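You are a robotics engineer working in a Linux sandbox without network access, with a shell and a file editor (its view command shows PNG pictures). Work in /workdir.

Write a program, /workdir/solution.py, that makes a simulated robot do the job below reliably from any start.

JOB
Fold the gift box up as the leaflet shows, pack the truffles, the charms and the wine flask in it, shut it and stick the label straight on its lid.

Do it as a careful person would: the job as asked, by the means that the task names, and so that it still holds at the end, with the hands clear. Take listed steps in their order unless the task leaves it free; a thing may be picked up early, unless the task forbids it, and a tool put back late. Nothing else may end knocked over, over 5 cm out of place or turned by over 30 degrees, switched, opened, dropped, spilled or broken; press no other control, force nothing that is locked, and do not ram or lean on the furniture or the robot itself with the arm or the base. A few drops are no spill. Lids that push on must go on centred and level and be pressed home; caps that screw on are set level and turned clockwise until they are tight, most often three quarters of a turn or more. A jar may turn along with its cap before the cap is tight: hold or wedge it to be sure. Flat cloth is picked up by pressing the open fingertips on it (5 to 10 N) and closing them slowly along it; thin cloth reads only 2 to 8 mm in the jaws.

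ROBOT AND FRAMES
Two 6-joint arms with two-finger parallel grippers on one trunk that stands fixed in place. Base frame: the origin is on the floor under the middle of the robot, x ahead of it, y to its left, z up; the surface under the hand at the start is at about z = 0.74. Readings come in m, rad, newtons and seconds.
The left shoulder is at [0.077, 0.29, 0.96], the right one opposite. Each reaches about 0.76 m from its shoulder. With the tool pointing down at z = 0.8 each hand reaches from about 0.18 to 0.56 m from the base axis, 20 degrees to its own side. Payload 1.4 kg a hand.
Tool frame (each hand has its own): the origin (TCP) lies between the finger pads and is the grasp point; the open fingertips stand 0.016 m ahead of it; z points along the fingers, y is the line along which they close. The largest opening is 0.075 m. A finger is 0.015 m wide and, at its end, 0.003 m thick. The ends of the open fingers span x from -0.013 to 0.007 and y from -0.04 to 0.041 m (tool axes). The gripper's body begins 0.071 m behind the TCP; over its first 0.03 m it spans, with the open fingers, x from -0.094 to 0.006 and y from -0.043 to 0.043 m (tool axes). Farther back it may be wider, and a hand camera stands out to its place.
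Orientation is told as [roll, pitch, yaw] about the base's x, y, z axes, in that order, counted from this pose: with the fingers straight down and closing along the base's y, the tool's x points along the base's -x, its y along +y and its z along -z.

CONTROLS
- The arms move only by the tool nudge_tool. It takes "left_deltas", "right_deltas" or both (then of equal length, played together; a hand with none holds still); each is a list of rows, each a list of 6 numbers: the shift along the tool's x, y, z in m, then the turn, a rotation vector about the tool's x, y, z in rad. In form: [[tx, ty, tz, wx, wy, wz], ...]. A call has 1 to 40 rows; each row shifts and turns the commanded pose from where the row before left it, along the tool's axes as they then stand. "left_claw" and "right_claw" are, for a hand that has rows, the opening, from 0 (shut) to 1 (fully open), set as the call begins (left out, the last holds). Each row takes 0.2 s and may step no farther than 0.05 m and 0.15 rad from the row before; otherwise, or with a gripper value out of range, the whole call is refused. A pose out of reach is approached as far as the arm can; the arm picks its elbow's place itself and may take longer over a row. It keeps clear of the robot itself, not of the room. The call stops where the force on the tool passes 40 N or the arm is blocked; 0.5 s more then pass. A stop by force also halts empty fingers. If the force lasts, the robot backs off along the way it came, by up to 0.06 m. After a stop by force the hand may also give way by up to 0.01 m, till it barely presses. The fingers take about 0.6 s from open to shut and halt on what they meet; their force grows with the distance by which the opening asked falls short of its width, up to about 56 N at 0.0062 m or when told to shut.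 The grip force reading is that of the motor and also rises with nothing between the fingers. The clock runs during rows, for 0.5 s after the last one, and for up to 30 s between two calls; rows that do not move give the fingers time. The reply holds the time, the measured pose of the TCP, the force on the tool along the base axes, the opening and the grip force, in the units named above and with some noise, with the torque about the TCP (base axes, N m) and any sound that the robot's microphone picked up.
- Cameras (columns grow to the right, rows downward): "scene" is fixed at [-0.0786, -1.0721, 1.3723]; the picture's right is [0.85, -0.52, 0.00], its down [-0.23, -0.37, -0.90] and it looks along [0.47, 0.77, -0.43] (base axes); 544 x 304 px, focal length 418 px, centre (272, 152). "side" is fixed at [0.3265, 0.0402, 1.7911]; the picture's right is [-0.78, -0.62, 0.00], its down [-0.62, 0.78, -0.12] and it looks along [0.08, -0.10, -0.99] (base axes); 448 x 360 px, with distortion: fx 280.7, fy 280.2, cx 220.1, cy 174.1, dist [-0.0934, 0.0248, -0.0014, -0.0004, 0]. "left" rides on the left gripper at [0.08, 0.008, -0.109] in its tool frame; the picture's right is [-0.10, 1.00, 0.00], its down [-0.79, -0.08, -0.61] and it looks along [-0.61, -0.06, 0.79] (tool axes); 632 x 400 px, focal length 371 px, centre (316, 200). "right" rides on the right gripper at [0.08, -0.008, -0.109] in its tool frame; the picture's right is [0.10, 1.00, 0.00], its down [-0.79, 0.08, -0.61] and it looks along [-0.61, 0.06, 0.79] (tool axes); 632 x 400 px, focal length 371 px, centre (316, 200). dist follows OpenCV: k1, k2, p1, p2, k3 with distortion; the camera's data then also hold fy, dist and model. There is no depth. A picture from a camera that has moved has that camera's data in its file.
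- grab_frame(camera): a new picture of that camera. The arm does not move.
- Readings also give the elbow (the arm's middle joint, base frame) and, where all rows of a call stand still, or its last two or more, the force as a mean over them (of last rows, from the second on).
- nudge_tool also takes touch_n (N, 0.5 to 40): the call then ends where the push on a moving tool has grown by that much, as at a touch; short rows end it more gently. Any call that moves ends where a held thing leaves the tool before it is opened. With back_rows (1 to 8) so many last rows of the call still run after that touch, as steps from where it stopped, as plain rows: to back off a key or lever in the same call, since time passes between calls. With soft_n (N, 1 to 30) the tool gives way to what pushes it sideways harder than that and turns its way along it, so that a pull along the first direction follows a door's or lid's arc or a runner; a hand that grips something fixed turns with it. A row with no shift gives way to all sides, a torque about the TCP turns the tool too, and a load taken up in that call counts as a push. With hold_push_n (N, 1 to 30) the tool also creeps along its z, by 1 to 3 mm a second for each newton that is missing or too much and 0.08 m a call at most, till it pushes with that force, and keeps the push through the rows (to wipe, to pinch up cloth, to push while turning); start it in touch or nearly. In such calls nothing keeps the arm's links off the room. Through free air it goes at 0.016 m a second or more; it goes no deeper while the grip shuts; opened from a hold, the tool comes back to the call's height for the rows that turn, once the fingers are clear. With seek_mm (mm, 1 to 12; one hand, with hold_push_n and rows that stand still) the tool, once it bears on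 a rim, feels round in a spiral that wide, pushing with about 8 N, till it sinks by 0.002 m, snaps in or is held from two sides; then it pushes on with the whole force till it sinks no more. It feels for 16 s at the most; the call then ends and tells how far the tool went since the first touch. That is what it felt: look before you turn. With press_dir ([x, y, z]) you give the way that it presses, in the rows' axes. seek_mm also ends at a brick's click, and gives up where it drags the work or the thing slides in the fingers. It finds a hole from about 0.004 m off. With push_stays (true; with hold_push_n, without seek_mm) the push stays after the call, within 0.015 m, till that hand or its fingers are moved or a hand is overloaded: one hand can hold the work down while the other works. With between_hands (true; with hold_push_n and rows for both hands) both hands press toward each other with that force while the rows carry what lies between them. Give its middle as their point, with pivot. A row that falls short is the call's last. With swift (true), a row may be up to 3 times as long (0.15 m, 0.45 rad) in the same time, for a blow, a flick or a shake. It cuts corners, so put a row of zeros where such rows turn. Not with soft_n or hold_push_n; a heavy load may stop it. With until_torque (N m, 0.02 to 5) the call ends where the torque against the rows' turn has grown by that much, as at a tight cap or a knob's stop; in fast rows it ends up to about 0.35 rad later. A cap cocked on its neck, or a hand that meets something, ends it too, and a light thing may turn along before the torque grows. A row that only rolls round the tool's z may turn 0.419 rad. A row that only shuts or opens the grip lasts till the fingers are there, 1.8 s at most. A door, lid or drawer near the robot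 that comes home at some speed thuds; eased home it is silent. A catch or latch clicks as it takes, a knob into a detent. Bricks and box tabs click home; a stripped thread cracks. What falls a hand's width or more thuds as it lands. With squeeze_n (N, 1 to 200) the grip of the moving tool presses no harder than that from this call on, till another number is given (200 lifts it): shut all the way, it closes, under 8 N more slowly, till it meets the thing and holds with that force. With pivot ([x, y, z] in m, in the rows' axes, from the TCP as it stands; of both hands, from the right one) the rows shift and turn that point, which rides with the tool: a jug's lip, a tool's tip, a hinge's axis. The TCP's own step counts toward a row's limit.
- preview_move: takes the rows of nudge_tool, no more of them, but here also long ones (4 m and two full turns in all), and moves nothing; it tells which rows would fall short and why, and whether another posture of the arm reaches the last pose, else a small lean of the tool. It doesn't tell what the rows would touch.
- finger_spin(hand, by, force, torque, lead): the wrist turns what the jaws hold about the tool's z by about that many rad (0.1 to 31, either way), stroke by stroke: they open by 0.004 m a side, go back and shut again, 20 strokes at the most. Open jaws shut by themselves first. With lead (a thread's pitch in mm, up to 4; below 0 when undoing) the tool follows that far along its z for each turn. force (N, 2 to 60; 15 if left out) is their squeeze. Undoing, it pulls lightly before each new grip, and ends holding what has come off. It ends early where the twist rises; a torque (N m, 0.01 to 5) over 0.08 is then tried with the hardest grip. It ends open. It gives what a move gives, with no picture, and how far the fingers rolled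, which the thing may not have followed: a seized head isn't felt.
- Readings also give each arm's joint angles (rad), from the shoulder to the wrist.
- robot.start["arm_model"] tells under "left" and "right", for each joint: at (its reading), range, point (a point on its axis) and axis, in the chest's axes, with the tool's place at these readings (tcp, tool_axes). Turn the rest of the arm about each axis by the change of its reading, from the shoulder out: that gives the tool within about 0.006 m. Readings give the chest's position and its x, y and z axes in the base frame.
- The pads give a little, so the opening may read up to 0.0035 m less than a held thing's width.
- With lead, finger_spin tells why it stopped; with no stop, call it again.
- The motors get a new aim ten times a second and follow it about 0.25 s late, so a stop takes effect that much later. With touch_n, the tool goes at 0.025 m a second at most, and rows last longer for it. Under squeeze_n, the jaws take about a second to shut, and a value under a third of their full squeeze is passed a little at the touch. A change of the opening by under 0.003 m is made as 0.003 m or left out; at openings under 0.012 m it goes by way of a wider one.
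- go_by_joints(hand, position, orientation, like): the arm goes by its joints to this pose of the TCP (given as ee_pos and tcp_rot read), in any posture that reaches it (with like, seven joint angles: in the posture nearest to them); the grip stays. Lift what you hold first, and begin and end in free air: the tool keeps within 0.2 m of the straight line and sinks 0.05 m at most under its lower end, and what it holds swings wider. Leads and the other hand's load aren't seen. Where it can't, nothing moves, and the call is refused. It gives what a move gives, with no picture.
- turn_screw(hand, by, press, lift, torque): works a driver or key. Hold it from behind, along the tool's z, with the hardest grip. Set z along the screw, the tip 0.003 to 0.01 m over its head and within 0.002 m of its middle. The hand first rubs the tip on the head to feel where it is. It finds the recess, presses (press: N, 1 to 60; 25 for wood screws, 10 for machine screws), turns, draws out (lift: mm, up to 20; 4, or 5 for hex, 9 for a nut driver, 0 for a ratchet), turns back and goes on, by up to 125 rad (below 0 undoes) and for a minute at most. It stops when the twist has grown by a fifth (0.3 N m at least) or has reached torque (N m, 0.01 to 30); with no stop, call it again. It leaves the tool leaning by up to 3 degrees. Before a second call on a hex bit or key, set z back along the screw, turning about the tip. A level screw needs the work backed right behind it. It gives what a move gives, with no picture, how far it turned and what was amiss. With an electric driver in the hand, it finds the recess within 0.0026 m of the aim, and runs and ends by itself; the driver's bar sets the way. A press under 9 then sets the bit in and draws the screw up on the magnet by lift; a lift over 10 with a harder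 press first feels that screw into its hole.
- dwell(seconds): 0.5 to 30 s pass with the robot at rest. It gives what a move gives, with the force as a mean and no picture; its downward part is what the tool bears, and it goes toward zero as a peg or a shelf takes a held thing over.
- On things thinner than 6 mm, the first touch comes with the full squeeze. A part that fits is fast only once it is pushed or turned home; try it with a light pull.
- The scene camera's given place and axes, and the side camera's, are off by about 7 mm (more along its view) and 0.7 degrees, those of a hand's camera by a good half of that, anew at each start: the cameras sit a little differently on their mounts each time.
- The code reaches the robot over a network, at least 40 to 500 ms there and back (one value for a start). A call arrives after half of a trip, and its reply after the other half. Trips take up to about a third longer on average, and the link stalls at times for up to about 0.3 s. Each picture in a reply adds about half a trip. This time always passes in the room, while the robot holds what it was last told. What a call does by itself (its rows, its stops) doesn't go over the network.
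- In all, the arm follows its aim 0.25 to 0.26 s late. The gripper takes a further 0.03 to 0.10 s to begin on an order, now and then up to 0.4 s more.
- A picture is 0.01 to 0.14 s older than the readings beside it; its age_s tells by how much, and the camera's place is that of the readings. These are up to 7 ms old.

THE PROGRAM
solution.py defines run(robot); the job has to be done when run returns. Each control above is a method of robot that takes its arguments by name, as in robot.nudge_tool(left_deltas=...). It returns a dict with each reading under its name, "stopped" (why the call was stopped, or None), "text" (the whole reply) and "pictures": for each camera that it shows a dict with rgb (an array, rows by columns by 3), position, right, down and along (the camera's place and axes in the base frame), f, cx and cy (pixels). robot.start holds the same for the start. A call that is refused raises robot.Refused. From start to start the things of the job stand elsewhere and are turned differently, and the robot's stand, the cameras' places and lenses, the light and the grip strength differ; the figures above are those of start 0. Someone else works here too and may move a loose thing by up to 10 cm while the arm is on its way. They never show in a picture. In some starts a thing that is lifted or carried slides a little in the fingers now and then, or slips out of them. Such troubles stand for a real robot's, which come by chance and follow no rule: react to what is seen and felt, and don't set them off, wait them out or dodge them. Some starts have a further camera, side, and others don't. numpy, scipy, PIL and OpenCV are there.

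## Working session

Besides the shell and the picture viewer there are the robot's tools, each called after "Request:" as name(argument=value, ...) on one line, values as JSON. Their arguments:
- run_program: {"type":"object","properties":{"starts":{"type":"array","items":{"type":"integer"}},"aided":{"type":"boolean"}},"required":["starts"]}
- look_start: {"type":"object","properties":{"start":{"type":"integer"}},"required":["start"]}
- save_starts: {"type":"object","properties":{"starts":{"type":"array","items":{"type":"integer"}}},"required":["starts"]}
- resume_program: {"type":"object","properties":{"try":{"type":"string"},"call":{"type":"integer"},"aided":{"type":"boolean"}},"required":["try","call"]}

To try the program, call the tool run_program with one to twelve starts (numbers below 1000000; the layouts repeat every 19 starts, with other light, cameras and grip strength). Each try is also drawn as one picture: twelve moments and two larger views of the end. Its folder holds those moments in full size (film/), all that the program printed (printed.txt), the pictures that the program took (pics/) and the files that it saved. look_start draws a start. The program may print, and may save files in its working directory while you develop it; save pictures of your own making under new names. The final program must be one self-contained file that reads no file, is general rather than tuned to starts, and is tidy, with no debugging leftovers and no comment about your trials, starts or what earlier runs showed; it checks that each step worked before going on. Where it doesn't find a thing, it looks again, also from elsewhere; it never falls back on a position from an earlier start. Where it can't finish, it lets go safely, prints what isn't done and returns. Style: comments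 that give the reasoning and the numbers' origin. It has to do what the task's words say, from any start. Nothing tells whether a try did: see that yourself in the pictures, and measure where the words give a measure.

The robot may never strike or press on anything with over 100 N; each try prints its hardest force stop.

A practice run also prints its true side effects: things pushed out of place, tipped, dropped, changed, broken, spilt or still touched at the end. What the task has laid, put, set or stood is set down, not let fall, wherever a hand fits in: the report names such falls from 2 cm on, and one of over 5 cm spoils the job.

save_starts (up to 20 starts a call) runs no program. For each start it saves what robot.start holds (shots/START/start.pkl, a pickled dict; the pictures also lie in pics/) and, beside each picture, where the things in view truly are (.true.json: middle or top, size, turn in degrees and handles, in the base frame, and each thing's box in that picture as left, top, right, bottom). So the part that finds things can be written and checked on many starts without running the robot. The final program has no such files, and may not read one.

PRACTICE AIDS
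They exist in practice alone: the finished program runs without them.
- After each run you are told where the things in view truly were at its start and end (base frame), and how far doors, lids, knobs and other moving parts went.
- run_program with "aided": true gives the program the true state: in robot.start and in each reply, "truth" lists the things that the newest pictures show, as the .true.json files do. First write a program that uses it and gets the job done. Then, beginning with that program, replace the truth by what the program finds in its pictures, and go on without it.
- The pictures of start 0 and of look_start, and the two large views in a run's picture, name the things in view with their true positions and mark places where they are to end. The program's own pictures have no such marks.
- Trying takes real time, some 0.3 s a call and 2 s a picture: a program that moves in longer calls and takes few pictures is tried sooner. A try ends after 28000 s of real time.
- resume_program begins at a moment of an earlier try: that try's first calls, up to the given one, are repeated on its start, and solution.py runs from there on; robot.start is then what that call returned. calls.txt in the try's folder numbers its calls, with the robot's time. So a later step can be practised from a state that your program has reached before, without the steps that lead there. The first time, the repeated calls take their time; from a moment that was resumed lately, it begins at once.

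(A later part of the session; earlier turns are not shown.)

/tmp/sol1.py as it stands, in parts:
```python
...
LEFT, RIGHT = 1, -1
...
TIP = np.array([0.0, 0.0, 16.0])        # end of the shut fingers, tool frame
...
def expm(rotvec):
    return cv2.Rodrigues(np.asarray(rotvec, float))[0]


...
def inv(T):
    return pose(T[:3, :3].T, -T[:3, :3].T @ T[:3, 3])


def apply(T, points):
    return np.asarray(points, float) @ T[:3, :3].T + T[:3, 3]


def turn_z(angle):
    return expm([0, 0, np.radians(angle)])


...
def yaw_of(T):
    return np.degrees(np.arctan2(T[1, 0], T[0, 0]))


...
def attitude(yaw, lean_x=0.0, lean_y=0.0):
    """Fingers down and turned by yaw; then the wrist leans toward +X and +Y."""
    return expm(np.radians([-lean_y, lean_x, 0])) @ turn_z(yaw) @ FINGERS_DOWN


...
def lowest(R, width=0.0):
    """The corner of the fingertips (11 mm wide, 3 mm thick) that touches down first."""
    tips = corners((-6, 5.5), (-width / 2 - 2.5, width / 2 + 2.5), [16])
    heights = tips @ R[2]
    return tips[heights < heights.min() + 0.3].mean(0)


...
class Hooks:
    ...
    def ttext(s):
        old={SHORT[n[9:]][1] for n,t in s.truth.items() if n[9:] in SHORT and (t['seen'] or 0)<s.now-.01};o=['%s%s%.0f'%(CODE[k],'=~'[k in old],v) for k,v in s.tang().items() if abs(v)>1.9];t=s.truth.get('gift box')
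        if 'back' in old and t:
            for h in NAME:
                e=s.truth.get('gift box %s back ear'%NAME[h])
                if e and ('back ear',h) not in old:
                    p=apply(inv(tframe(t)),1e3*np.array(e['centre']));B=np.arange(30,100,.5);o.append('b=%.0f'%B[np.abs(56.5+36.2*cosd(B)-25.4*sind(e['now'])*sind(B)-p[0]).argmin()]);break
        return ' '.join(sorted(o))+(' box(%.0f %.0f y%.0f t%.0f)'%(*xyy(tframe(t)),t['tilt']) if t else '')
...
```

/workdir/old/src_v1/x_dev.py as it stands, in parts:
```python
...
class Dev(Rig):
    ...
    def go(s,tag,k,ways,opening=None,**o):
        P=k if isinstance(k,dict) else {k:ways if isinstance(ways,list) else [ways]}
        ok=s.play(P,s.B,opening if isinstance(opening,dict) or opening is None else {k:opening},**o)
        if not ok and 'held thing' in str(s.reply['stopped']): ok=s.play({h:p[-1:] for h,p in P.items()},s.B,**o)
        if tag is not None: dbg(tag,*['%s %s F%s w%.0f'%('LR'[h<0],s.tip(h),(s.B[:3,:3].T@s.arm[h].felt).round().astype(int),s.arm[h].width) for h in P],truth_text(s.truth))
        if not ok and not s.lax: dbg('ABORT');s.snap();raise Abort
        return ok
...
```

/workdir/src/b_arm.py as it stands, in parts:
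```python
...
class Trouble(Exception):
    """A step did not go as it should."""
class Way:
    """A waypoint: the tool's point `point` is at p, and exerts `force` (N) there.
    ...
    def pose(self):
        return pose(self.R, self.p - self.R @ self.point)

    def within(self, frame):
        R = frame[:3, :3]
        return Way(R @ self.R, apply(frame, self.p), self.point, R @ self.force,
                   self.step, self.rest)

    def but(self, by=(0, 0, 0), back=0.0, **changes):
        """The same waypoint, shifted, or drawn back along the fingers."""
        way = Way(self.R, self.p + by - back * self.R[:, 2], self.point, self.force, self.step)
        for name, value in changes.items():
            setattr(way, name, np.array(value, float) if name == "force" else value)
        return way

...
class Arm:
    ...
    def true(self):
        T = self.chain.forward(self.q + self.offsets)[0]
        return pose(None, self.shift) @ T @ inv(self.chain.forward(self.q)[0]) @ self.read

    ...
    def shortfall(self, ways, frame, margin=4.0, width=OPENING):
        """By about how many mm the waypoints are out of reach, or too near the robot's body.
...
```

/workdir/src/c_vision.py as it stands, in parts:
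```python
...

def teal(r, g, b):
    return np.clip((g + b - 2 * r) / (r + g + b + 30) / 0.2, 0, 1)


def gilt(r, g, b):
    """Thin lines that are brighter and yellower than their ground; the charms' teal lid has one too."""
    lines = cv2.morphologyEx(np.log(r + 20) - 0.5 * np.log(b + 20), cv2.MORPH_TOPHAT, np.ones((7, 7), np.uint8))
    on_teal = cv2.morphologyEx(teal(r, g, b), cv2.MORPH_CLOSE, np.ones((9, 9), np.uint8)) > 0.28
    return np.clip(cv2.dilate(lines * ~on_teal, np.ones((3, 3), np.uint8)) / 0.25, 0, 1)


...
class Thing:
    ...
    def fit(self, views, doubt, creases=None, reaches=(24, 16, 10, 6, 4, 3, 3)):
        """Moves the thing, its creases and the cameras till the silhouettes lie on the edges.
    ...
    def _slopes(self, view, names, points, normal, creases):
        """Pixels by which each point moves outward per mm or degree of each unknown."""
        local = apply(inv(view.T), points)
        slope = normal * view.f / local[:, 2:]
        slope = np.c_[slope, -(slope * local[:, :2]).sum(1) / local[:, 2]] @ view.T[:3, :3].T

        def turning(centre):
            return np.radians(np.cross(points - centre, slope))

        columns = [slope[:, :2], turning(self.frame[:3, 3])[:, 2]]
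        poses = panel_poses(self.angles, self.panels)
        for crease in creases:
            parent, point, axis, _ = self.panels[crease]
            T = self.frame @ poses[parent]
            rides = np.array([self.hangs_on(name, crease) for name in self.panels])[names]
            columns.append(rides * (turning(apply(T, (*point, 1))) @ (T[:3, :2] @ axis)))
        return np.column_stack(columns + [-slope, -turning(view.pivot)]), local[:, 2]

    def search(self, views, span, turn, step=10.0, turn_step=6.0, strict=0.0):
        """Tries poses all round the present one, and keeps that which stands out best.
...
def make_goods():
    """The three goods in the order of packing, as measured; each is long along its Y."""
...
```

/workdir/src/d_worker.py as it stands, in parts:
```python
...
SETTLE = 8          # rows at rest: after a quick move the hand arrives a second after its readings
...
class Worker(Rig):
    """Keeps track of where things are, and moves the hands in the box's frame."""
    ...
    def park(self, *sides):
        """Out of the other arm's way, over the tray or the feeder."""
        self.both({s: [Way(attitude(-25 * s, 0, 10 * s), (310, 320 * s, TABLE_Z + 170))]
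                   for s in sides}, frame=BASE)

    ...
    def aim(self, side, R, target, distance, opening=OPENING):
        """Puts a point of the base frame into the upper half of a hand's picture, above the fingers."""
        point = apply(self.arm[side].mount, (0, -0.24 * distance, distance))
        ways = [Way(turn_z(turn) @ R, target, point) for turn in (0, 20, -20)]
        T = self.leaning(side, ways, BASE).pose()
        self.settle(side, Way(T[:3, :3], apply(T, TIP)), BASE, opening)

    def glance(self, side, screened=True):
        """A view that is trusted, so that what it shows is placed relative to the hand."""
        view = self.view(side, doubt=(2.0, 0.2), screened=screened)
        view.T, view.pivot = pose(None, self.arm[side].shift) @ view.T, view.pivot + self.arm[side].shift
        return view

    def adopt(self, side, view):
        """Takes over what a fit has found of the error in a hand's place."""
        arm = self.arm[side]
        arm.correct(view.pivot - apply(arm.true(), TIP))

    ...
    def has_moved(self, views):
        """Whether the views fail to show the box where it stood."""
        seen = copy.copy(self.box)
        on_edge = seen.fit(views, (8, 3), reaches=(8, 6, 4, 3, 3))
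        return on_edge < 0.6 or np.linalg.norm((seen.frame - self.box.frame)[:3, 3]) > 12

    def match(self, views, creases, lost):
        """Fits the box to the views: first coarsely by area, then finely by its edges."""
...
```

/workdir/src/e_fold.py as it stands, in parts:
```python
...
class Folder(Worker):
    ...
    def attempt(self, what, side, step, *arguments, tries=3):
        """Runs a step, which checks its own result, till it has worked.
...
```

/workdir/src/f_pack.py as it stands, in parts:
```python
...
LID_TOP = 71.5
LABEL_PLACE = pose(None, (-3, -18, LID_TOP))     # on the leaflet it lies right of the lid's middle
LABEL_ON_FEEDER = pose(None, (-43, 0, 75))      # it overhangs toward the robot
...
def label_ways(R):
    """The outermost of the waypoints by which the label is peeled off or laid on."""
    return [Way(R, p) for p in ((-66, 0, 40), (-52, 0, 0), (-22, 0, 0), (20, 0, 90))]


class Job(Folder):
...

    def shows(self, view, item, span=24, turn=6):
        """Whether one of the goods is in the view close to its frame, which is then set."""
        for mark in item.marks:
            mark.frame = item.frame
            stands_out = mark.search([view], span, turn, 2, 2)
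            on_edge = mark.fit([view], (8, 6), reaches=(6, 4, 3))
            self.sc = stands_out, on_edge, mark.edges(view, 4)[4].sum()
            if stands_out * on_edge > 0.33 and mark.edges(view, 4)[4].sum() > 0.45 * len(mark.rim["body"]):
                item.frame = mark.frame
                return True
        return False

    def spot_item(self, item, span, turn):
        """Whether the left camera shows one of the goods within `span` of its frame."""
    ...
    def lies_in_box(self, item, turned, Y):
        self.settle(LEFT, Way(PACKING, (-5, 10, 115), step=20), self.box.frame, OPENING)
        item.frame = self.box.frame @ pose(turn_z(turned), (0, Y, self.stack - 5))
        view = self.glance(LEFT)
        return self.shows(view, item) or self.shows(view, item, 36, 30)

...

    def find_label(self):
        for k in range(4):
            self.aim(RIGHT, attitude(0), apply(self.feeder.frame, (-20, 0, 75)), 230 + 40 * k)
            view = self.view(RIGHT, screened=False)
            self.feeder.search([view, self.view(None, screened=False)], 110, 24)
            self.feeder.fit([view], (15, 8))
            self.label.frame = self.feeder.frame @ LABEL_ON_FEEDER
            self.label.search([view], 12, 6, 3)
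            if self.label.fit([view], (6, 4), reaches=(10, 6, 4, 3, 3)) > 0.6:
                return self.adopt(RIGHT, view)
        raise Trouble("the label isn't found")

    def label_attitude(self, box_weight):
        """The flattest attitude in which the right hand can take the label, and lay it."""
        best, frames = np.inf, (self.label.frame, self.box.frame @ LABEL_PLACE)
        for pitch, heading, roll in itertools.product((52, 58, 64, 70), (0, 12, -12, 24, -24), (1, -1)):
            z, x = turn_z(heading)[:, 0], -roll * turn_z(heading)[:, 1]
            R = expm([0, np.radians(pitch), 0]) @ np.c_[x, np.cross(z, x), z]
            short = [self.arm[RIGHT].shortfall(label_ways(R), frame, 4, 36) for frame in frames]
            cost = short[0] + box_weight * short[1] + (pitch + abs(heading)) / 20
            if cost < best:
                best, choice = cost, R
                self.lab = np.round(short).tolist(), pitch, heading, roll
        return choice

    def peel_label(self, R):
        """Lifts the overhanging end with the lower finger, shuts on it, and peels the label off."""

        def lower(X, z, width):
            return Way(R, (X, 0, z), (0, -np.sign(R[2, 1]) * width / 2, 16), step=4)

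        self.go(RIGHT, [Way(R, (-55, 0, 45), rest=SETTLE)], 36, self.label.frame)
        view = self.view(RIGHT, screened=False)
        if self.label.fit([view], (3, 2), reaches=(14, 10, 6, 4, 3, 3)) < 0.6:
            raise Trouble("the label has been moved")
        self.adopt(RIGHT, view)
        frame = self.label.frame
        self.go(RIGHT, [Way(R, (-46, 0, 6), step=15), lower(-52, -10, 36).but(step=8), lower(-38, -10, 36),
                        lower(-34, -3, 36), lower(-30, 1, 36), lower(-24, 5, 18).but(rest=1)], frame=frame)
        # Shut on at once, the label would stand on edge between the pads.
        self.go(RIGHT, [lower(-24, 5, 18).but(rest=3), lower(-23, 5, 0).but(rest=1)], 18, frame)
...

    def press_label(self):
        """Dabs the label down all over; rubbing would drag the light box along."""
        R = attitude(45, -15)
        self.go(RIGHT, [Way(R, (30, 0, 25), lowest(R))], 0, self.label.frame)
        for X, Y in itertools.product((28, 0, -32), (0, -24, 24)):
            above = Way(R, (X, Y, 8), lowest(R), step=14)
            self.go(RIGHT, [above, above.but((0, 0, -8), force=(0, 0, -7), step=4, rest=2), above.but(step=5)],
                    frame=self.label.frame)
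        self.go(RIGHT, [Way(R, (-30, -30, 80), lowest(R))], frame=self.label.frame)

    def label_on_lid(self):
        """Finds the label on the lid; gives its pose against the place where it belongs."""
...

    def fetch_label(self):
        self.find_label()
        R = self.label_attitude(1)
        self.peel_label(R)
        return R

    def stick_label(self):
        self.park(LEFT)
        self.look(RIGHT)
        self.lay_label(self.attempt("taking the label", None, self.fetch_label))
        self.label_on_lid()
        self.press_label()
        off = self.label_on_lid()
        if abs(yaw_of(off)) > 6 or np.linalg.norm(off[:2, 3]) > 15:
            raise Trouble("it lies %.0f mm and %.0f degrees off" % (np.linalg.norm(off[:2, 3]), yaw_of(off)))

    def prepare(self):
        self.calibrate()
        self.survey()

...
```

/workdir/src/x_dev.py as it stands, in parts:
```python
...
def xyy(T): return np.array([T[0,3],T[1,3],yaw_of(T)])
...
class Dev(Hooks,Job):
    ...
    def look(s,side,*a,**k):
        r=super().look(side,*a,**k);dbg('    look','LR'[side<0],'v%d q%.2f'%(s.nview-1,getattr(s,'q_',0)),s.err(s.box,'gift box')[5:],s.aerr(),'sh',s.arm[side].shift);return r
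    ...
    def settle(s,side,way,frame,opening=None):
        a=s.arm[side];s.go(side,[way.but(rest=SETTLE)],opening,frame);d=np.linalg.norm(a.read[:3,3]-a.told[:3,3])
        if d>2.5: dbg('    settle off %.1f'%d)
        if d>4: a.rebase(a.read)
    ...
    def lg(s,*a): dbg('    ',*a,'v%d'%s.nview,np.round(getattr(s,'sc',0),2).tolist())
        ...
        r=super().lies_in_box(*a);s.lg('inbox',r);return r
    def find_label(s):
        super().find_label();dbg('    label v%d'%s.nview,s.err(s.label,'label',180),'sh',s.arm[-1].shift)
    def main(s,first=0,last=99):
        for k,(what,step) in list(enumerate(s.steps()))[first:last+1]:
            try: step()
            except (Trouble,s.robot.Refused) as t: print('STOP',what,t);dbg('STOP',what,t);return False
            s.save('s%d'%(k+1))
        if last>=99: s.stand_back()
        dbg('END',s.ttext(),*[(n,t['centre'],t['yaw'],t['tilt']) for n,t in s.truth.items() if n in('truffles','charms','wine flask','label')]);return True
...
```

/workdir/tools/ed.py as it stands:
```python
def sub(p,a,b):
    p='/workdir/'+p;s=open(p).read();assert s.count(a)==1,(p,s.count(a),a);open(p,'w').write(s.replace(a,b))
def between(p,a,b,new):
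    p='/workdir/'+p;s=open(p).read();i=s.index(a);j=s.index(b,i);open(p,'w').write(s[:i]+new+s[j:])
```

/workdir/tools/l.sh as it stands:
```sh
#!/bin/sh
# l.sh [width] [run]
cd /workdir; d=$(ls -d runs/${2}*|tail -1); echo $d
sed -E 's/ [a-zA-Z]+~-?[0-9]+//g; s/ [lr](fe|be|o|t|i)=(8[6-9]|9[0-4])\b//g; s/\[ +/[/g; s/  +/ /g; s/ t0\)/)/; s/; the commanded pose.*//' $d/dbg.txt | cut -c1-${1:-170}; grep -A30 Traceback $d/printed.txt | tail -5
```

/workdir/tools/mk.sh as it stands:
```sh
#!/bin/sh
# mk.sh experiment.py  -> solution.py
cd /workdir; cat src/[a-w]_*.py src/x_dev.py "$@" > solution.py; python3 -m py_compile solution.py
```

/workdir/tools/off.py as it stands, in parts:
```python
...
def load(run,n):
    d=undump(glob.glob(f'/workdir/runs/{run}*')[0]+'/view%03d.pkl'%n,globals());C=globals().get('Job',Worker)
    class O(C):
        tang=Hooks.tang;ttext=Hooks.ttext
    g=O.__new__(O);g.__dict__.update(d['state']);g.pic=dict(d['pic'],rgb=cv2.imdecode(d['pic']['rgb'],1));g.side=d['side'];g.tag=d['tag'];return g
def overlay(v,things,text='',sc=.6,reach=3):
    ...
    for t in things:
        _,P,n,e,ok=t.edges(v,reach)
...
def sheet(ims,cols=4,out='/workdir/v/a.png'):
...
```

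View /workdir/v/a.png

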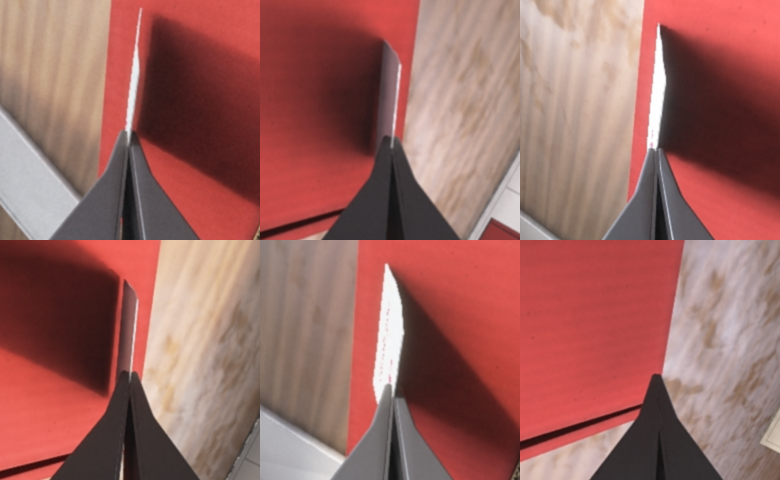

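```bash
cd /workdir; PYTHONPATH=tools python3 - <<'E'
from ed import *
between('src/c_vision.py','def teal(r, g, b):','def gilt(r, g, b):','''def teal(r, g, b):
    """The charms' lid is greener by 0.12 or more than the grey things in the picture."""
    green = (g - r) / (r + g + 20)
    return np.clip((green - np.percentile(green[::4, ::4], 85)) / 0.12, 0, 1)


''')
sub('src/c_vision.py','np.ones((9, 9), np.uint8)) > 0.28','np.ones((9, 9), np.uint8)) > 0.4')
sub('src/c_vision.py',"turning(self.frame[:3, 3])[:, 2]]","turning(self.frame[:3, 3]) @ self.frame[:3, 2]]")
sub('src/f_pack.py',"LABEL_PLACE = pose(None, (-3, -18, LID_TOP))","LABEL_PLACE = pose(None, (-1, -18, LID_TOP))")
sub('src/f_pack.py',"for p in ((-66, 0, 40), (-52, 0, 0), (-22, 0, 0), (20, 0, 90))]","for p in ((-66, 0, 40), (-52, 0, 0), (-22, 0, 0), (10, 0, 90))]")
between('src/f_pack.py','    def find_label(self):','    def press_label(self):','''    def find_label(self):
        """Finds it on the feeder. The jaws stay as they are, in case they hold it after all."""
        for k in range(4):
            self.aim(RIGHT, attitude(0), apply(self.feeder.frame, (-20, 0, 75)), 250 + 40 * k, None)
            view = self.view(RIGHT, screened=False)
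            self.feeder.search([view, self.view(None, screened=False)], 110, 24)
            self.feeder.fit([view], (15, 8))
            self.label.frame = self.feeder.frame @ LABEL_ON_FEEDER
            self.label.search([view], 15, 16, 3, 4)
            if self.label.fit([view], (6, 4), reaches=(10, 6, 4, 3, 3)) > 0.6:
                return self.adopt(RIGHT, view)
        raise Trouble("the label isn't found")

    def label_attitude(self, box_weight):
        """The flattest attitude in which the right hand can take the label, and lay it."""
        best, frames = np.inf, (self.label.frame, self.box.frame @ LABEL_PLACE)
        for pitch, heading, roll in itertools.product((52, 58, 64), (0, 12, -12, 24, -24), (1, -1)):
            z, x = turn_z(heading)[:, 0], -roll * turn_z(heading)[:, 1]
            R = expm([0, np.radians(pitch), 0]) @ np.c_[x, np.cross(z, x), z]
            short = [self.arm[RIGHT].shortfall(label_ways(R), frame, 4, 36) for frame in frames]
            cost = short[0] + box_weight * short[1] + (pitch + abs(heading)) / 20
            if cost < best:
                best, choice = cost, R
                self.lab = np.round(short).tolist(), pitch, heading, roll
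        return choice

    def peel_label(self, R):
        """Lifts the overhanging end with the lower finger, shuts on it, and peels the label off."""

        def lower(X, z, width):
            return Way(R, (X, 0, z), (0, -np.sign(R[2, 1]) * width / 2, 16), step=4)

        self.go(RIGHT, [Way(R, (-55, 0, 45), rest=SETTLE)], 72, self.label.frame)
        view = self.view(RIGHT, screened=False)
        # Where the feeder glares, only the overhanging third of the outline shows.
        if self.label.fit([view], (3, 2), reaches=(14, 10, 6, 4, 3, 3)) < 0.25:
            raise Trouble("the label has been moved")
        self.adopt(RIGHT, view)
        # The finger rises from well below: coming forward, it would shove the label along by its edge.
        frame, slope = self.label.frame, abs(R[0, 1] / R[2, 1])
        depth = min(15 * slope, 72 * abs(R[2, 1]) - 6)
        self.go(RIGHT, [lower(-50, -depth, 72).but(step=12), lower(-31, -depth, 72).but(step=6, rest=2),
                        lower(-31, 0, 72).but(rest=2)], frame=frame)
        for width in (54, 36, 18):      # shut on at once, the label would stand on edge between the pads
            self.go(RIGHT, [lower(-24, 5, width).but(rest=3), lower(-24, 5, width - 18).but(rest=1)], width, frame)
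        self.go(RIGHT, [lower(-24, 5, 0).but(rest=4)], 0, frame)
        self.go(RIGHT, [Way(R, (z / 2 - 26, 0, z), step=4) for z in (18, 32, 48, 65, 90)], frame=frame)

    def aim_label(self, R):
        """Holds the label over the lid, and gives the frame in which to lay it.

        It may have slid in the jaws. The right camera sees it edge on, but the left one sees
        its far edge and the box together.
        """
        tip, pitch = np.array([-6, 0, 82]), expm([0, np.arctan(abs(R[0, 1] / R[2, 1])) + 0.04, 0])
        hanging = pose(pitch, tip + 29 * pitch[:, 0])       # it droops by 2 degrees; 11 mm are in the jaws
        self.go(RIGHT, [Way(R, (0, -100, 95), step=30).within(LABEL_PLACE)])
        for X in (40, 60, 40, 60):
            frame = self.box.frame @ LABEL_PLACE
            self.settle(RIGHT, Way(R, tip, step=20), frame)
            view = self.look(LEFT, spot=(X, 205, 165))[0]
            view.doubt, place = (0.5, 0.1), self.box.frame @ LABEL_PLACE
            self.label.frame = place @ hanging
            self.label.search([view], 21, 0, 3)
            on_edge = self.label.fit([view], (6, 4), reaches=(10, 6, 4, 3, 3))
            self.sc = on_edge, 0
            if on_edge > 0.55 and np.linalg.norm((place - frame)[:3, 3]) < 12:
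                seen = inv(place) @ self.label.frame
                beyond = apply(seen, (40, 0, 0))[0] - apply(hanging, (40, 0, 0))[0]
                return frame @ pose(turn_z(-0.7 * yaw_of(inv(hanging) @ seen)), (-beyond, 0, 0))
        self.park(LEFT)
        raise Trouble("it isn't in the jaws")

    def lay_label(self, R, frame):
        """Sets the far edge down first, and rolls the label on along the path of peeling."""
        lower = (0, -np.sign(R[2, 1]) * 7, 16)
        self.go(RIGHT, [Way(R, (-6, 0, 68), step=6, rest=3)]
                + [Way(R, (0.53 * z - 32, 0, z), step=4, rest=1) for z in (50, 44, 34, 20, 6)], frame=frame)
        self.go(RIGHT, [Way(R, (-32, 0, 4), lower, step=3, rest=2), Way(R, (-58, 0, 6), lower, step=5),
                        Way(R, (-66, 0, 40), lower, step=12)], 14, frame)

''')
between('src/f_pack.py','    def fetch_label(self):','    def prepare(self):','''    def fetch_label(self):
        self.find_label()
        R = self.label_attitude(1)
        self.peel_label(R)
        return R, self.aim_label(R)

    def stick_label(self):
        self.park(LEFT)
        self.look(RIGHT)
        self.lay_label(*self.attempt("taking the label", None, self.fetch_label))
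        self.park(LEFT)
        self.label_on_lid()
        self.press_label()
        off = self.label_on_lid()
        if abs(yaw_of(off)) > 6 or np.linalg.norm(off[:2, 3]) > 15:
            raise Trouble("it lies %.0f mm and %.0f degrees off" % (np.linalg.norm(off[:2, 3]), yaw_of(off)))

''')
sub('src/f_pack.py',"""[above, above.but((0, 0, -8), force=(0, 0, -7), step=4, rest=2), above.but(step=5)],
                    frame=self.label.frame)""","""[above.but(rest=2), above.but((0, 0, -10), force=(0, 0, -7), step=4, rest=2),
                            above.but(step=5, rest=1)], frame=self.label.frame)""")
sub('src/f_pack.py',"above = Way(R, (X, Y, 8), lowest(R), step=14)","above = Way(R, (X, Y, 10), lowest(R), step=14)")
sub('src/x_dev.py',"    def find_label(s):","""    def aim_label(s,R):
        r=super().aim_label(R);s.lg('aimed',s.lab,xyy(inv(s.box.frame@LABEL_PLACE)@r));return r
    def find_label(s):""")
E
cat > dev/k1.py <<'E'

def run(robot):
    g=robot.g=Dev(robot,'109_start80/s7',376);g.watch=('peel_label','press_label');g.main(7)
E
cat > tools/items.py <<'E'
import sys;sys.path.insert(0,'/workdir/tools')
from off import *
ims=[]
for run in sys.argv[1:]:
  out=[]
  for f in sorted(glob.glob(f'/workdir/runs/{run}*/view*.pkl'))[45:]:
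    n=int(f[-7:-4]);g=load(run,n)
    if g.tag!='pack_item' or g.side!=LEFT or not hasattr(g,'goods'): continue
    A=g.arm[1];p=apply(inv(g.box.frame)@A.true(),TIP)
    if abs(p[2]-145)<4 and A.width>70: continue
    name=list(g.goods)[int(g.stack>10)+int(g.stack>30)];fr=g.goods[name].frame;g.goods=make_goods();it=g.goods[name];it.frame=fr;far=A.width<20;V=[]
    if os.environ.get('I',name[0])!=name[0]: continue
    def view(side,picture=None,doubt=None,screened=True): V.append(Worker.view(g,side,g.pic,doubt));return V[-1]
    g.view=view;m=it.marks[0];box=p[1]<40
    if box: v=g.glance(1);ok=g.shows(v,it) or g.shows(v,it,36,30)
    else: ok=g.spot_item(it,*((222,180) if far else (18,10)))
    t=g.truth[name];c=apply(it.frame,(0,11*(name=='wine flask'),0))[:2]-1e3*np.array(t['centre'][:2])
    out.append('%d%s%s%s%.2f%s'%(n,name[0],'B' if box else 'FC'[not far],'-+'[int(ok)],g.sc[0]*g.sc[1],'(%d,%d)'%tuple(c) if np.abs(c).max()>22 else ''))
    ims.append(overlay(V[0],[m],'%s %d %d'%(run[:3],n,ok),.3))
  print(run[-2:],*out)
sheet(ims,6)
E
python3 tools/items.py 109_start93 109_start80 109_start81 109_start82 109_start78 105_start57 105_start60 109_start66; tools/mk.sh dev/k1.py
```

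```text
93 58tF+0.73 59tC-0.06(-60,-46) 60tC-0.04(-98,9) 64tF+0.70 65tC-0.04(-88,-8) 66tC-0.04(-80,-45) 68tB-0.00(-92,-279) 71cF-0.00(-24,323) 72cF-0.00(13,233) 73cF-0.00(-161,265) 74cF-0.00(0,289) 75cF-0.00(95,423) 78cF-0.00(-30,321) 79cF-0.00(0,241) 80cF-0.00(0,237) 81cF-0.01(-31,227) 82cF-0.00(97,275) 85cF-0.00(155,397) 86cF-0.00(13,297) 87cF-0.00(-93,-26) 88cF-0.00(29,245) 89cF-0.00(115,269) 92cF-0.00(49,399) 93cF-0.00(19,279) 94cF-0.00(-162,271) 95cF-0.00(-14,239) 96cF-0.00(117,281)
80 58tF+0.79 59tC+0.52 60tC+0.46 62tB+0.69 65cF+0.82 66cC+0.84 67cC+0.89 69cC-0.00(-16,-35) 71cF+0.86 72cC+0.86 73cC+0.92 75cB+0.75 78wF+0.81 79wC+0.81 80wC+0.75 82wB+0.60
81 58tF+0.75 59tC+0.90 60tC+0.75 62tB+0.85 65cF+0.75 66cC+0.94 67cC+0.92 69cB+0.86 72wF+0.77 73wC+0.93 74wC+0.92 76wB+0.45
82 60tF+0.86 61tC+0.88 62tC+0.88 64tB+0.81 67cF+0.92 68cC+0.92 69cC+0.92 71cB+0.65 74wF+0.52 75wC+0.59 76wC+0.63 78wB+0.48
78 58tF+0.59 59tC+0.70 60tC+0.70 62tB+0.86 65cF+0.84 66cC+0.82 67cC+0.90 69cB+0.70 72wF-0.01(111,-13) 73wF+0.55 74wC+0.74 75wC+0.75 77wB+0.36
57 58tF+0.73 59tC+0.85 60tC+0.80 62tB+0.93 65cF+0.89 66cC+0.91 67cC+0.91 69cB+0.72 72wF+0.79 73wC+0.74 74wC+0.50 76wB+0.51
60 60tF+0.80 61tC+0.81 62tC+0.83 64tB+0.91 67cF+0.82 68cC+0.87 69cC+0.90 71cB+0.75 74wF+0.67 75wC+0.76 76wC+0.76 78wB+0.69
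66 58tF+0.80 59tF+0.75 60tF-0.13 61tF+0.85 62tF-0.00(-6,58) 65tF+0.76 66tF+0.74 67tF-0.11(40,-13) 68tF+0.89 69tF-0.00(-42,-55) 72tF+0.73 73tF+0.72 74tF-0.16(-37,-7) 75tF+0.83 76tC+0.62 77tC+0.53 79tB+0.76 82cF+0.85 83cC+0.81 84cC+0.77 86cB+0.75 89wF+0.62 90wC+0.70 91wC+0.70 93wB+0.37
```

```bash
cd /workdir; PYTHONPATH=tools python3 - <<'E'
from ed import *
sub('src/f_pack.py',"def shows(self, view, item, span=24, turn=6):","def shows(self, view, item, span=24, turn=6, least=0.33):")
sub('src/f_pack.py',"if stands_out * on_edge > 0.33 and","if stands_out * on_edge > least and")
sub('src/f_pack.py',"return self.shows(view, item) or self.shows(view, item, 36, 30)","return self.shows(view, item, least=0.2) or self.shows(view, item, 36, 30, 0.2)      # it is dim in there")
E
tools/mk.sh dev/k1.py
```

```text
(no output)
```

Request:
resume_program(try="109_start80", call=376, aided=true)

```text
start 80: the program ran to its end; ended at 920 s after 58 calls; force stops 0; side effects: gb label is still touched; picture: runs/110_start80/film.png
truly, at the start (base frame, m): gift box middle [0.351, -0.128, 0.741], turned -65.0 degrees; truffles middle [0.426, 0.174, 0.753], turned -98.0 degrees; gift box inside top [0.355, -0.126, 0.743], turned -65.0 degrees; charms middle [0.342, 0.186, 0.753], turned -98.0 degrees; wine flask middle [0.51, 0.162, 0.755], turned -8.0 degrees; label middle [0.375, -0.527, 0.815], turned -105.0 degrees; gift box left inner wall middle [0.263, 0.059, 0.741], turned to 0.0 degrees (shut 90.0, open 0.0); gift box left wall top middle [0.28, 0.024, 0.741], turned to 0.0 degrees (shut 90.0, open 0.0); gift box left outer wall middle [0.296, -0.011, 0.741], turned to -0.0 degrees (shut 90.0, open 0.0); gift box left front ear middle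 [0.22, -0.062, 0.741], turned to -0.0 degrees (shut 90.0, open 0.0); gift box left back ear middle [0.384, 0.015, 0.741], turned to 0.0 degrees (shut 90.0, open 0.0); gift box front wall middle [0.268, -0.167, 0.741], turned to 0.0 degrees (shut 90.0, open 0.0); gift box left lid wing middle [0.47, 0.048, 0.741], turned to 0.0 degrees (shut 90.0, open 0.0); gift tray middle [0.426, 0.174, 0.746], turned -98.0 degrees; gift box right front ear middle [0.318, -0.271, 0.741], turned to -0.0 degrees (shut 90.0, open 0.0); gift box back wall middle [0.434, -0.089, 0.741], turned to -0.0 degrees (shut 90.0, open 0.0)
truly, at the end (base frame, m): gift box middle [0.334, -0.072, 0.741], turned -74.0 degrees; truffles middle [0.334, -0.058, 0.751], turned -75.0 degrees; gift box inside top [0.338, -0.071, 0.743], turned -74.0 degrees; charms middle [0.336, -0.076, 0.768], turned -74.0 degrees; wine flask middle [0.331, -0.069, 0.786], turned 16.0 degrees; label middle [0.301, -0.521, 0.998], turned 1.0 degrees; gift tray middle [0.428, 0.178, 0.746], turned -98.0 degrees; label feeder middle [0.417, -0.538, 0.777], turned -105.0 degrees; door lever middle [0.039, 0.472, 1.021], turned to -0.0 degrees (shut 0.0, open 40.0); gift box left wall top middle [0.309, 0.014, 0.812], turned to 91.2 degrees (shut 90.0, open 0.0); gift box left outer wall middle [0.308, 0.018, 0.777], turned to 89.6 degrees (shut 90.0, open 0.0); gift box left inner wall middle [0.31, 0.011, 0.777], turned to 88.2 degrees (shut 90.0, open 0.0); gift box left lid wing middle [0.313, 0.007, 0.784], turned to 89.2 degrees (shut 90.0, open 0.0); gift box left front ear middle [0.279, 0.006, 0.776], turned to 89.5 degrees (shut 90.0, open 0.0); gift box lid middle [0.334, -0.072, 0.81], turned to 91.3 degrees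 (shut 90.0, open 0.0); gift box back wall middle [0.388, -0.057, 0.777], turned to 91.1 degrees (shut 90.0, open 0.0)
truly, parts that move: gift box left inner wall turns from 90 (shut) to 0 (open) degrees: 0 at the start, -0.2 to 111.5 on the way, 88.2 at the end; gift box left wall top turns from 90 (shut) to 0 (open) degrees: 0 at the start, -0.3 to 94.9 on the way, 91.2 at the end; gift box left outer wall turns from 90 (shut) to 0 (open) degrees: -0 at the start, -0.3 to 90.4 on the way, 89.6 at the end; gift box left front ear turns from 90 (shut) to 0 (open) degrees: -0 at the start, -25.6 to 145.1 on the way, 89.5 at the end; gift box left back ear turns from 90 (shut) to 0 (open) degrees: 0 at the start, 0 to 127.2 on the way, 89.5 at the end; gift box front wall turns from 90 (shut) to 0 (open) degrees: 0 at the start, -57.7 to 147.6 on the way, 89.3 at the end; gift box left lid wing turns from 90 (shut) to 0 (open) degrees: 0 at the start, -0.3 to 156.3 on the way, 89.2 at the end; gift box right front ear turns from 90 (shut) to 0 (open) degrees: -0 at the start, -25.6 to 144.2 on the way, 89.5 at the end
STOP sticking the label on taking the label: the label isn't found
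```

```bash
cd /workdir; tools/l.sh 150 110 | head -30; cat > /tmp/a.py <<'E'
import sys;sys.path.insert(0,'/workdir/tools')
from off import *
ims=[];d='110'
for f in sorted(glob.glob(f'/workdir/runs/{d}*/view*.pkl'))[:16]:
    n=int(f[-7:-4]);g=load(d,n)
    if g.side==1:
        v=Worker.view(g,g.side,g.pic)
        ims.append(overlay(v,[g.box],'%s %d'%(d[-2:],n),.6))
sheet(ims[:4],2)
E
python3 /tmp/a.py
```

```text
runs/110_start80
 look R v99 q0.99 e(-3.7 -3.6 y-0.0) ri+3 sh [1.0 -2.5 1.3]
 label v102 label e(-8.7 -4.4 y-0.2) sh [1.1 -0.3 -4.3]
 c384 R [-138 -420 120]>[-137 -420 121] F[1 -1 0] w72 | b=92 lw=89 box(334 -72 y16)
 c386 R [-118 -431 75]>[-117 -432 75] F[1 0 -1] w72 | b=92 lw=89 box(334 -72 y16)
 c387 R [-112 -434 80]>[-111 -434 80] F[0 -1 0] w54 | b=92 lw=89 box(334 -72 y16)
 c388 R [-112 -434 80]>[-110 -435 80] F[1 -1 0] w36 | b=92 lw=89 box(334 -72 y16)
 c389 R [-112 -434 80]>[-111 -434 80] F[1 0 0] w18 | b=92 lw=89 box(334 -72 y16)
 c390 R [-112 -434 80]>[-107 -435 83] F[-1 2 2] w0 | b=92 lw=89 box(334 -72 y16)
 c391 R [-75 -457 165]>[-73 -457 165] F[0 -1 1] w0 | b=92 lw=89 box(334 -72 y16)
863 c383 peel_label | b=92 lw=89 box(334 -72 y16)
 settle off 2.6
 look L v104 q1.00 e(-3.7 -4.7 y-0.3) ri+3 sh [-0.9 -0.2 0.3]
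 look L v106 q1.00 e(-3.5 -4.6 y-0.1) ri+3 sh [-1.5 -0.3 0.5]
 look L v108 q1.00 e(-3.7 -5.1 y-0.4) ri+3 sh [-0.5 0.1 0.2]
 look L v110 q1.00 e(-3.5 -4.7 y0.0) ri+3 sh [-1.9 -0.3 0.4]
 settle off 3.5
 settle off 3.1
STOP sticking the label on taking the label: the label isn't found
```

View /workdir/v/a.png

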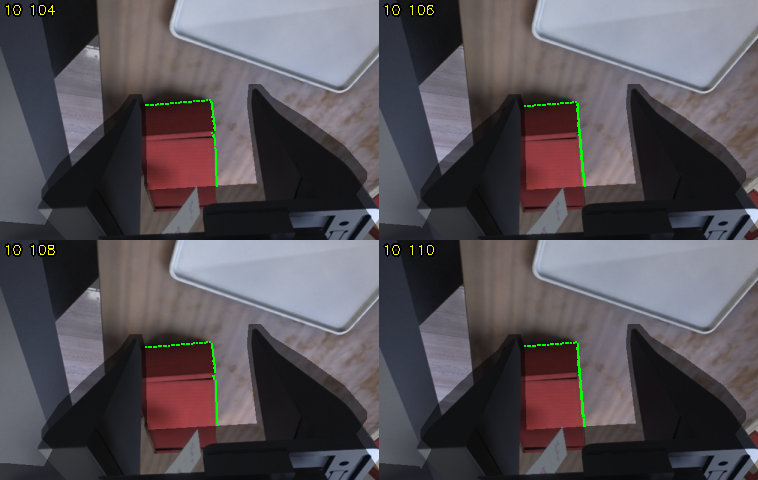

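```bash
cd /workdir; PYTHONPATH=tools python3 - <<'E'
from ed import *
between('src/f_pack.py','        for X in (40, 60, 40, 60):','                seen = inv(place)','''        for k in range(4):
            frame = self.box.frame @ LABEL_PLACE
            self.settle(RIGHT, Way(R, tip, step=20), frame)
            self.aim(LEFT, frame[:3, :3] @ attitude(-90 + 8 * k, 0, 25), apply(frame, (35, 40, 0)), 300)
            views = [self.view(LEFT), self.view(None)]
            if self.has_moved(views):
                self.match(views, {}, True)
                continue
            self.match(views, {}, False)
            views[0].doubt, place = (0.5, 0.1), self.box.frame @ LABEL_PLACE
            self.label.frame = place @ hanging
            self.label.search(views[:1], 21, 0, 3)
            if self.label.fit(views[:1], (6, 4), reaches=(10, 6, 4, 3, 3)) > 0.55:
''')
E
sed -n '/def aim_label/,/def lay_label/p' src/f_pack.py | tail -12
sed -i "s/g.watch=.*;g.main/g.watch=('press_label',);g.main/" dev/k1.py; tools/mk.sh dev/k1.py
```

```text
            self.match(views, {}, False)
            views[0].doubt, place = (0.5, 0.1), self.box.frame @ LABEL_PLACE
            self.label.frame = place @ hanging
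            self.label.search(views[:1], 21, 0, 3)
            if self.label.fit(views[:1], (6, 4), reaches=(10, 6, 4, 3, 3)) > 0.55:
                seen = inv(place) @ self.label.frame
                beyond = apply(seen, (40, 0, 0))[0] - apply(hanging, (40, 0, 0))[0]
                return frame @ pose(turn_z(-0.7 * yaw_of(inv(hanging) @ seen)), (-beyond, 0, 0))
        self.park(LEFT)
        raise Trouble("it isn't in the jaws")

    def lay_label(self, R, frame):
```

Request:
resume_program(try="109_start80", call=376, aided=true)

```text
start 80: the program ran to its end; ended at 932 s after 43 calls; force stops 0; side effects: none; picture: runs/111_start80/film.png
truly, at the start (base frame, m): gift box middle [0.351, -0.128, 0.741], turned -65.0 degrees; truffles middle [0.426, 0.174, 0.753], turned -98.0 degrees; gift box inside top [0.355, -0.126, 0.743], turned -65.0 degrees; charms middle [0.342, 0.186, 0.753], turned -98.0 degrees; wine flask middle [0.51, 0.162, 0.755], turned -8.0 degrees; label middle [0.375, -0.527, 0.815], turned -105.0 degrees; gift box left inner wall middle [0.263, 0.059, 0.741], turned to 0.0 degrees (shut 90.0, open 0.0); gift box left wall top middle [0.28, 0.024, 0.741], turned to 0.0 degrees (shut 90.0, open 0.0); gift box left outer wall middle [0.296, -0.011, 0.741], turned to -0.0 degrees (shut 90.0, open 0.0); gift box left front ear middle [0.22, -0.062, 0.741], turned to -0.0 degrees (shut 90.0, open 0.0); gift box left back ear middle [0.384, 0.015, 0.741], turned to 0.0 degrees (shut 90.0, open 0.0); gift box front wall middle [0.268, -0.167, 0.741], turned to 0.0 degrees (shut 90.0, open 0.0); gift box left lid wing middle [0.47, 0.048, 0.741], turned to 0.0 degrees (shut 90.0, open 0.0); gift tray middle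 [0.426, 0.174, 0.746], turned -98.0 degrees; gift box right front ear middle [0.318, -0.271, 0.741], turned to -0.0 degrees (shut 90.0, open 0.0); gift box back wall middle [0.434, -0.089, 0.741], turned to -0.0 degrees (shut 90.0, open 0.0)
truly, at the end (base frame, m): gift box middle [0.294, -0.074, 0.741], turned -77.0 degrees; label middle [0.299, -0.096, 0.812], turned -77.0 degrees; gift box right wall top middle [0.314, -0.162, 0.812], turned to 92.4 degrees (shut 90.0, open 0.0); gift box right outer wall middle [0.315, -0.165, 0.777], turned to 89.6 degrees (shut 90.0, open 0.0); gift box right lid wing middle [0.314, -0.152, 0.784], turned to 92.1 degrees (shut 90.0, open 0.0); gift box right inner wall middle [0.314, -0.158, 0.777], turned to 87.0 degrees (shut 90.0, open 0.0); gift tray middle [0.428, 0.178, 0.746], turned -98.0 degrees; gift box lid middle [0.294, -0.074, 0.81], turned to 91.4 degrees (shut 90.0, open 0.0); label feeder middle [0.417, -0.538, 0.777], turned -105.0 degrees; gift box front wall middle [0.238, -0.087, 0.777], turned to 89.3 degrees (shut 90.0, open 0.0); gift box tuck flap middle [0.241, -0.086, 0.776], turned to 88.2 degrees (shut 90.0, open 0.0); gift box back wall middle [0.348, -0.061, 0.777], turned to 91.0 degrees (shut 90.0, open 0.0); door lever middle [0.039, 0.472, 1.021], turned to -0.0 degrees (shut 0.0, open 40.0); gift box left wall top middle [0.273, 0.014, 0.812], turned to 91.1 degrees (shut 90.0, open 0.0); gift box left outer wall middle [0.273, 0.017, 0.777], turned to 89.6 degrees (shut 90.0, open 0.0); gift box left inner wall middle [0.274, 0.01, 0.777], turned to 88.4 degrees (shut 90.0, open 0.0)
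truly, parts that move: gift box left inner wall turns from 90 (shut) to 0 (open) degrees: 0 at the start, 0 to 88.4 on the way, 88.4 at the end; gift box left wall top turns from 90 (shut) to 0 (open) degrees: 0 at the start, 0 to 91.2 on the way, 91.1 at the end; gift box left outer wall turns from 90 (shut) to 0 (open) degrees: -0 at the start, -0 to 89.6 on the way, 89.6 at the end; gift box left front ear turns from 90 (shut) to 0 (open) degrees: -0 at the start, -0 to 89.5 on the way, 89.5 at the end; gift box left back ear turns from 90 (shut) to 0 (open) degrees: 0 at the start, 0 to 0 on the way, 0 at the end; gift box front wall turns from 90 (shut) to 0 (open) degrees: 0 at the start, 0 to 89.4 on the way, 89.3 at the end; gift box left lid wing turns from 90 (shut) to 0 (open) degrees: 0 at the start, 0 to 89.2 on the way, 89.2 at the end; gift box right front ear turns from 90 (shut) to 0 (open) degrees: -0 at the start, -0 to 89.5 on the way, 89.5 at the end
```

```bash
cd /workdir; tools/l.sh 120 111 | sed -E 's/\|.*box/ box/' | head -30; cat > /tmp/a.py <<'E'
import sys;sys.path.insert(0,'/workdir/tools')
from off import *
ims=[];d='111'
g=load(d,104);v=Worker.view(g,g.side,g.pic);g2=load(d,106)
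g.box.fit([v],(8,3));ims.append(overlay(v,[g.box,g2.label],'104',.7))
g=load(d,108);v=Worker.view(g,g.side,g.pic);ims.append(overlay(v,[],'108',.7))
sheet(ims[:4],2)
E
python3 /tmp/a.py
```

```text
runs/111_start80
 look R v99 q0.99 e(-3.9 -3.8 y-0.0) ri+3 sh [0.8 -2.7 1.3]
 label v102 label e(-9.4 -3.5 y-0.2) sh [0.1 0.1 -4.3]
863 c383 peel_label  box(334 -72 y16)
 aimed ([0.0, 0.0], 52, 0, -1) [2.8 1.8 -0.6] v105 [0.74, 0.8, 32.0]
884 c396 lay_label  box(334 -72 y16)
 onlid v107 [-4.2 -0.9 -0.4] true [-2.2 -22.3 -1.0]
 c403 R [25 -19 96]>[25 -19 99] F[2 1 -1] w0  box(334 -72 y16)
 c404 R [23 -19 82]>[23 -21 87] F[-3 0 12] w0  box(334 -72 y16)
 c405 R [23 -43 82]>[27 -30 87] F[-4 4 15] w0  box(334 -72 y16)
 c406 R [23 5 82]>[26 -9 88] F[2 -1 9] w0  box(334 -72 y16)
 c407 R [-5 -19 82]>[13 -16 88] F[3 2 5] w0  box(334 -72 y16)
 c408 R [-5 -43 82]>[10 -32 87] F[0 2 6] w0  box(334 -72 y16)
 c409 R [-5 5 82]>[4 -8 88] F[2 -2 7] w0  box(334 -72 y16)
 c410 R [-37 -19 82]>[-21 -16 88] F[3 4 3] w0  box(334 -72 y16)
 c411 R [-37 -43 82]>[-22 -30 87] F[0 6 9] w0  box(334 -72 y16)
 c412 R [-37 5 82]>[-29 -8 87] F[1 -3 5] w0  box(334 -72 y16)
 c413 R [-35 -49 152]>[-35 -50 153] F[-1 0 -2] w0  box(334 -72 y16)
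924 c402 press_label  box(334 -72 y16)
 onlid v109 [-1.2 -4.1 0.2] true [-0.1 -22.6 -0.0]
SAVED s8 call 416 t=927
END B=91 F=89 L=91 T=88 rw=92 box(294 -74 y13) ('truffles', [0.334, -0.058, 0.751], -75.0, 0) ('charms', [0.336, -0.076,
```

View /workdir/v/a.png

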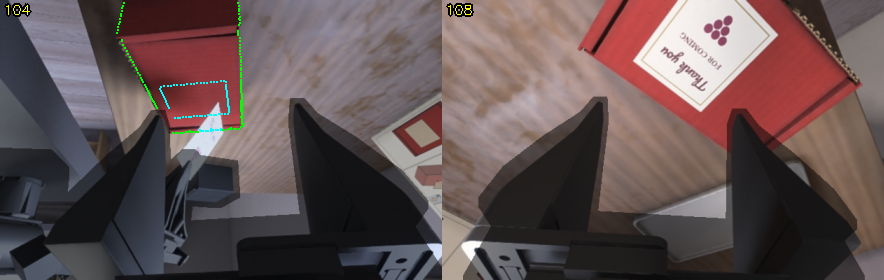

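```bash
cd /workdir; cat > /tmp/a.py <<'E'
import sys;sys.path.insert(0,'/workdir/tools')
from off import *
ims=[]
for d,ns in (('111',(106,108)),('109_start82',(103,105)),('109_start78',(102,104)),('109_start81',(101,103))):
  for n in ns:
    g=load(d,n);print(d,n,g.arm[-1].shift,end=' | ')
  g=load(d,ns[0]);v=Worker.view(g,g.side,g.pic);g2=load(d,ns[0]+1);v2=Worker.view(g2,None,g2.pic);p0=v.pivot.copy()
  q=g.box.fit([v,v2],(8,3));print(round(q,2),v.pivot-p0,np.sqrt(np.diag(g.box.covariance))[3:9],g.ttext())
  ims.append(overlay(v,[g.box],d,.6))
sheet(ims[:4],2)
E
python3 /tmp/a.py
```

```text
111 106 [ 1.0 -1.0 -2.9] | 111 108 [-4.7 -1.2 13.0] | 0.97 [-4.7 -1.2 13.0] [2.1 2.5 1.2 0.5 0.6 0.5] B~91 F~89 L~92 T~88 lbe~90 lfe~90 li~88 lo~90 lt~91 lw~89 rbe~90 rfe~90 ri~87 ro~90 rt~92 rw~92 box(334 -72 y16 t0)
109_start82 103 [-0.9 -0.0 -1.0] | 109_start82 105 [0.4 0.7 7.5] | 0.94 [0.4 0.7 7.5] [2.2 2.2 1.1 0.5 0.5 0.6] B~91 F~89 L~90 T~90 lbe~90 lfe~90 li~88 lo~90 lt~92 lw~92 rbe~90 rfe~90 ri~87 ro~90 rt~93 rw~90 box(321 37 y10 t0)
109_start78 102 [-0.7  1.5  0.6] | 109_start78 104 [-0.7  1.3  9.7] | 0.96 [-0.7  1.3  9.7] [2.0 2.7 1.1 0.5 0.5 0.4] B~91 F~89 L~91 T~89 lbe~90 lfe~90 li~88 lo~90 lt~91 lw~92 rbe~90 rfe~90 ri~87 ro~90 rt~93 rw~89 box(336 9 y10 t0)
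109_start81 101 [ 1.1 -1.1 -2.0] | 109_start81 103 [-0.3  0.1  0.7] | 0.97 [-0.3  0.1  0.7] [1.9 2.6 1.0 0.5 0.5 0.5] B~91 F~89 L~88 T~91 lbe~90 lfe~90 li~88 lo~90 lt~91 lw~92 rbe~90 rfe=90 ri~86 ro~90 rt~93 rw~93 box(346 -14 y16 t0)
```

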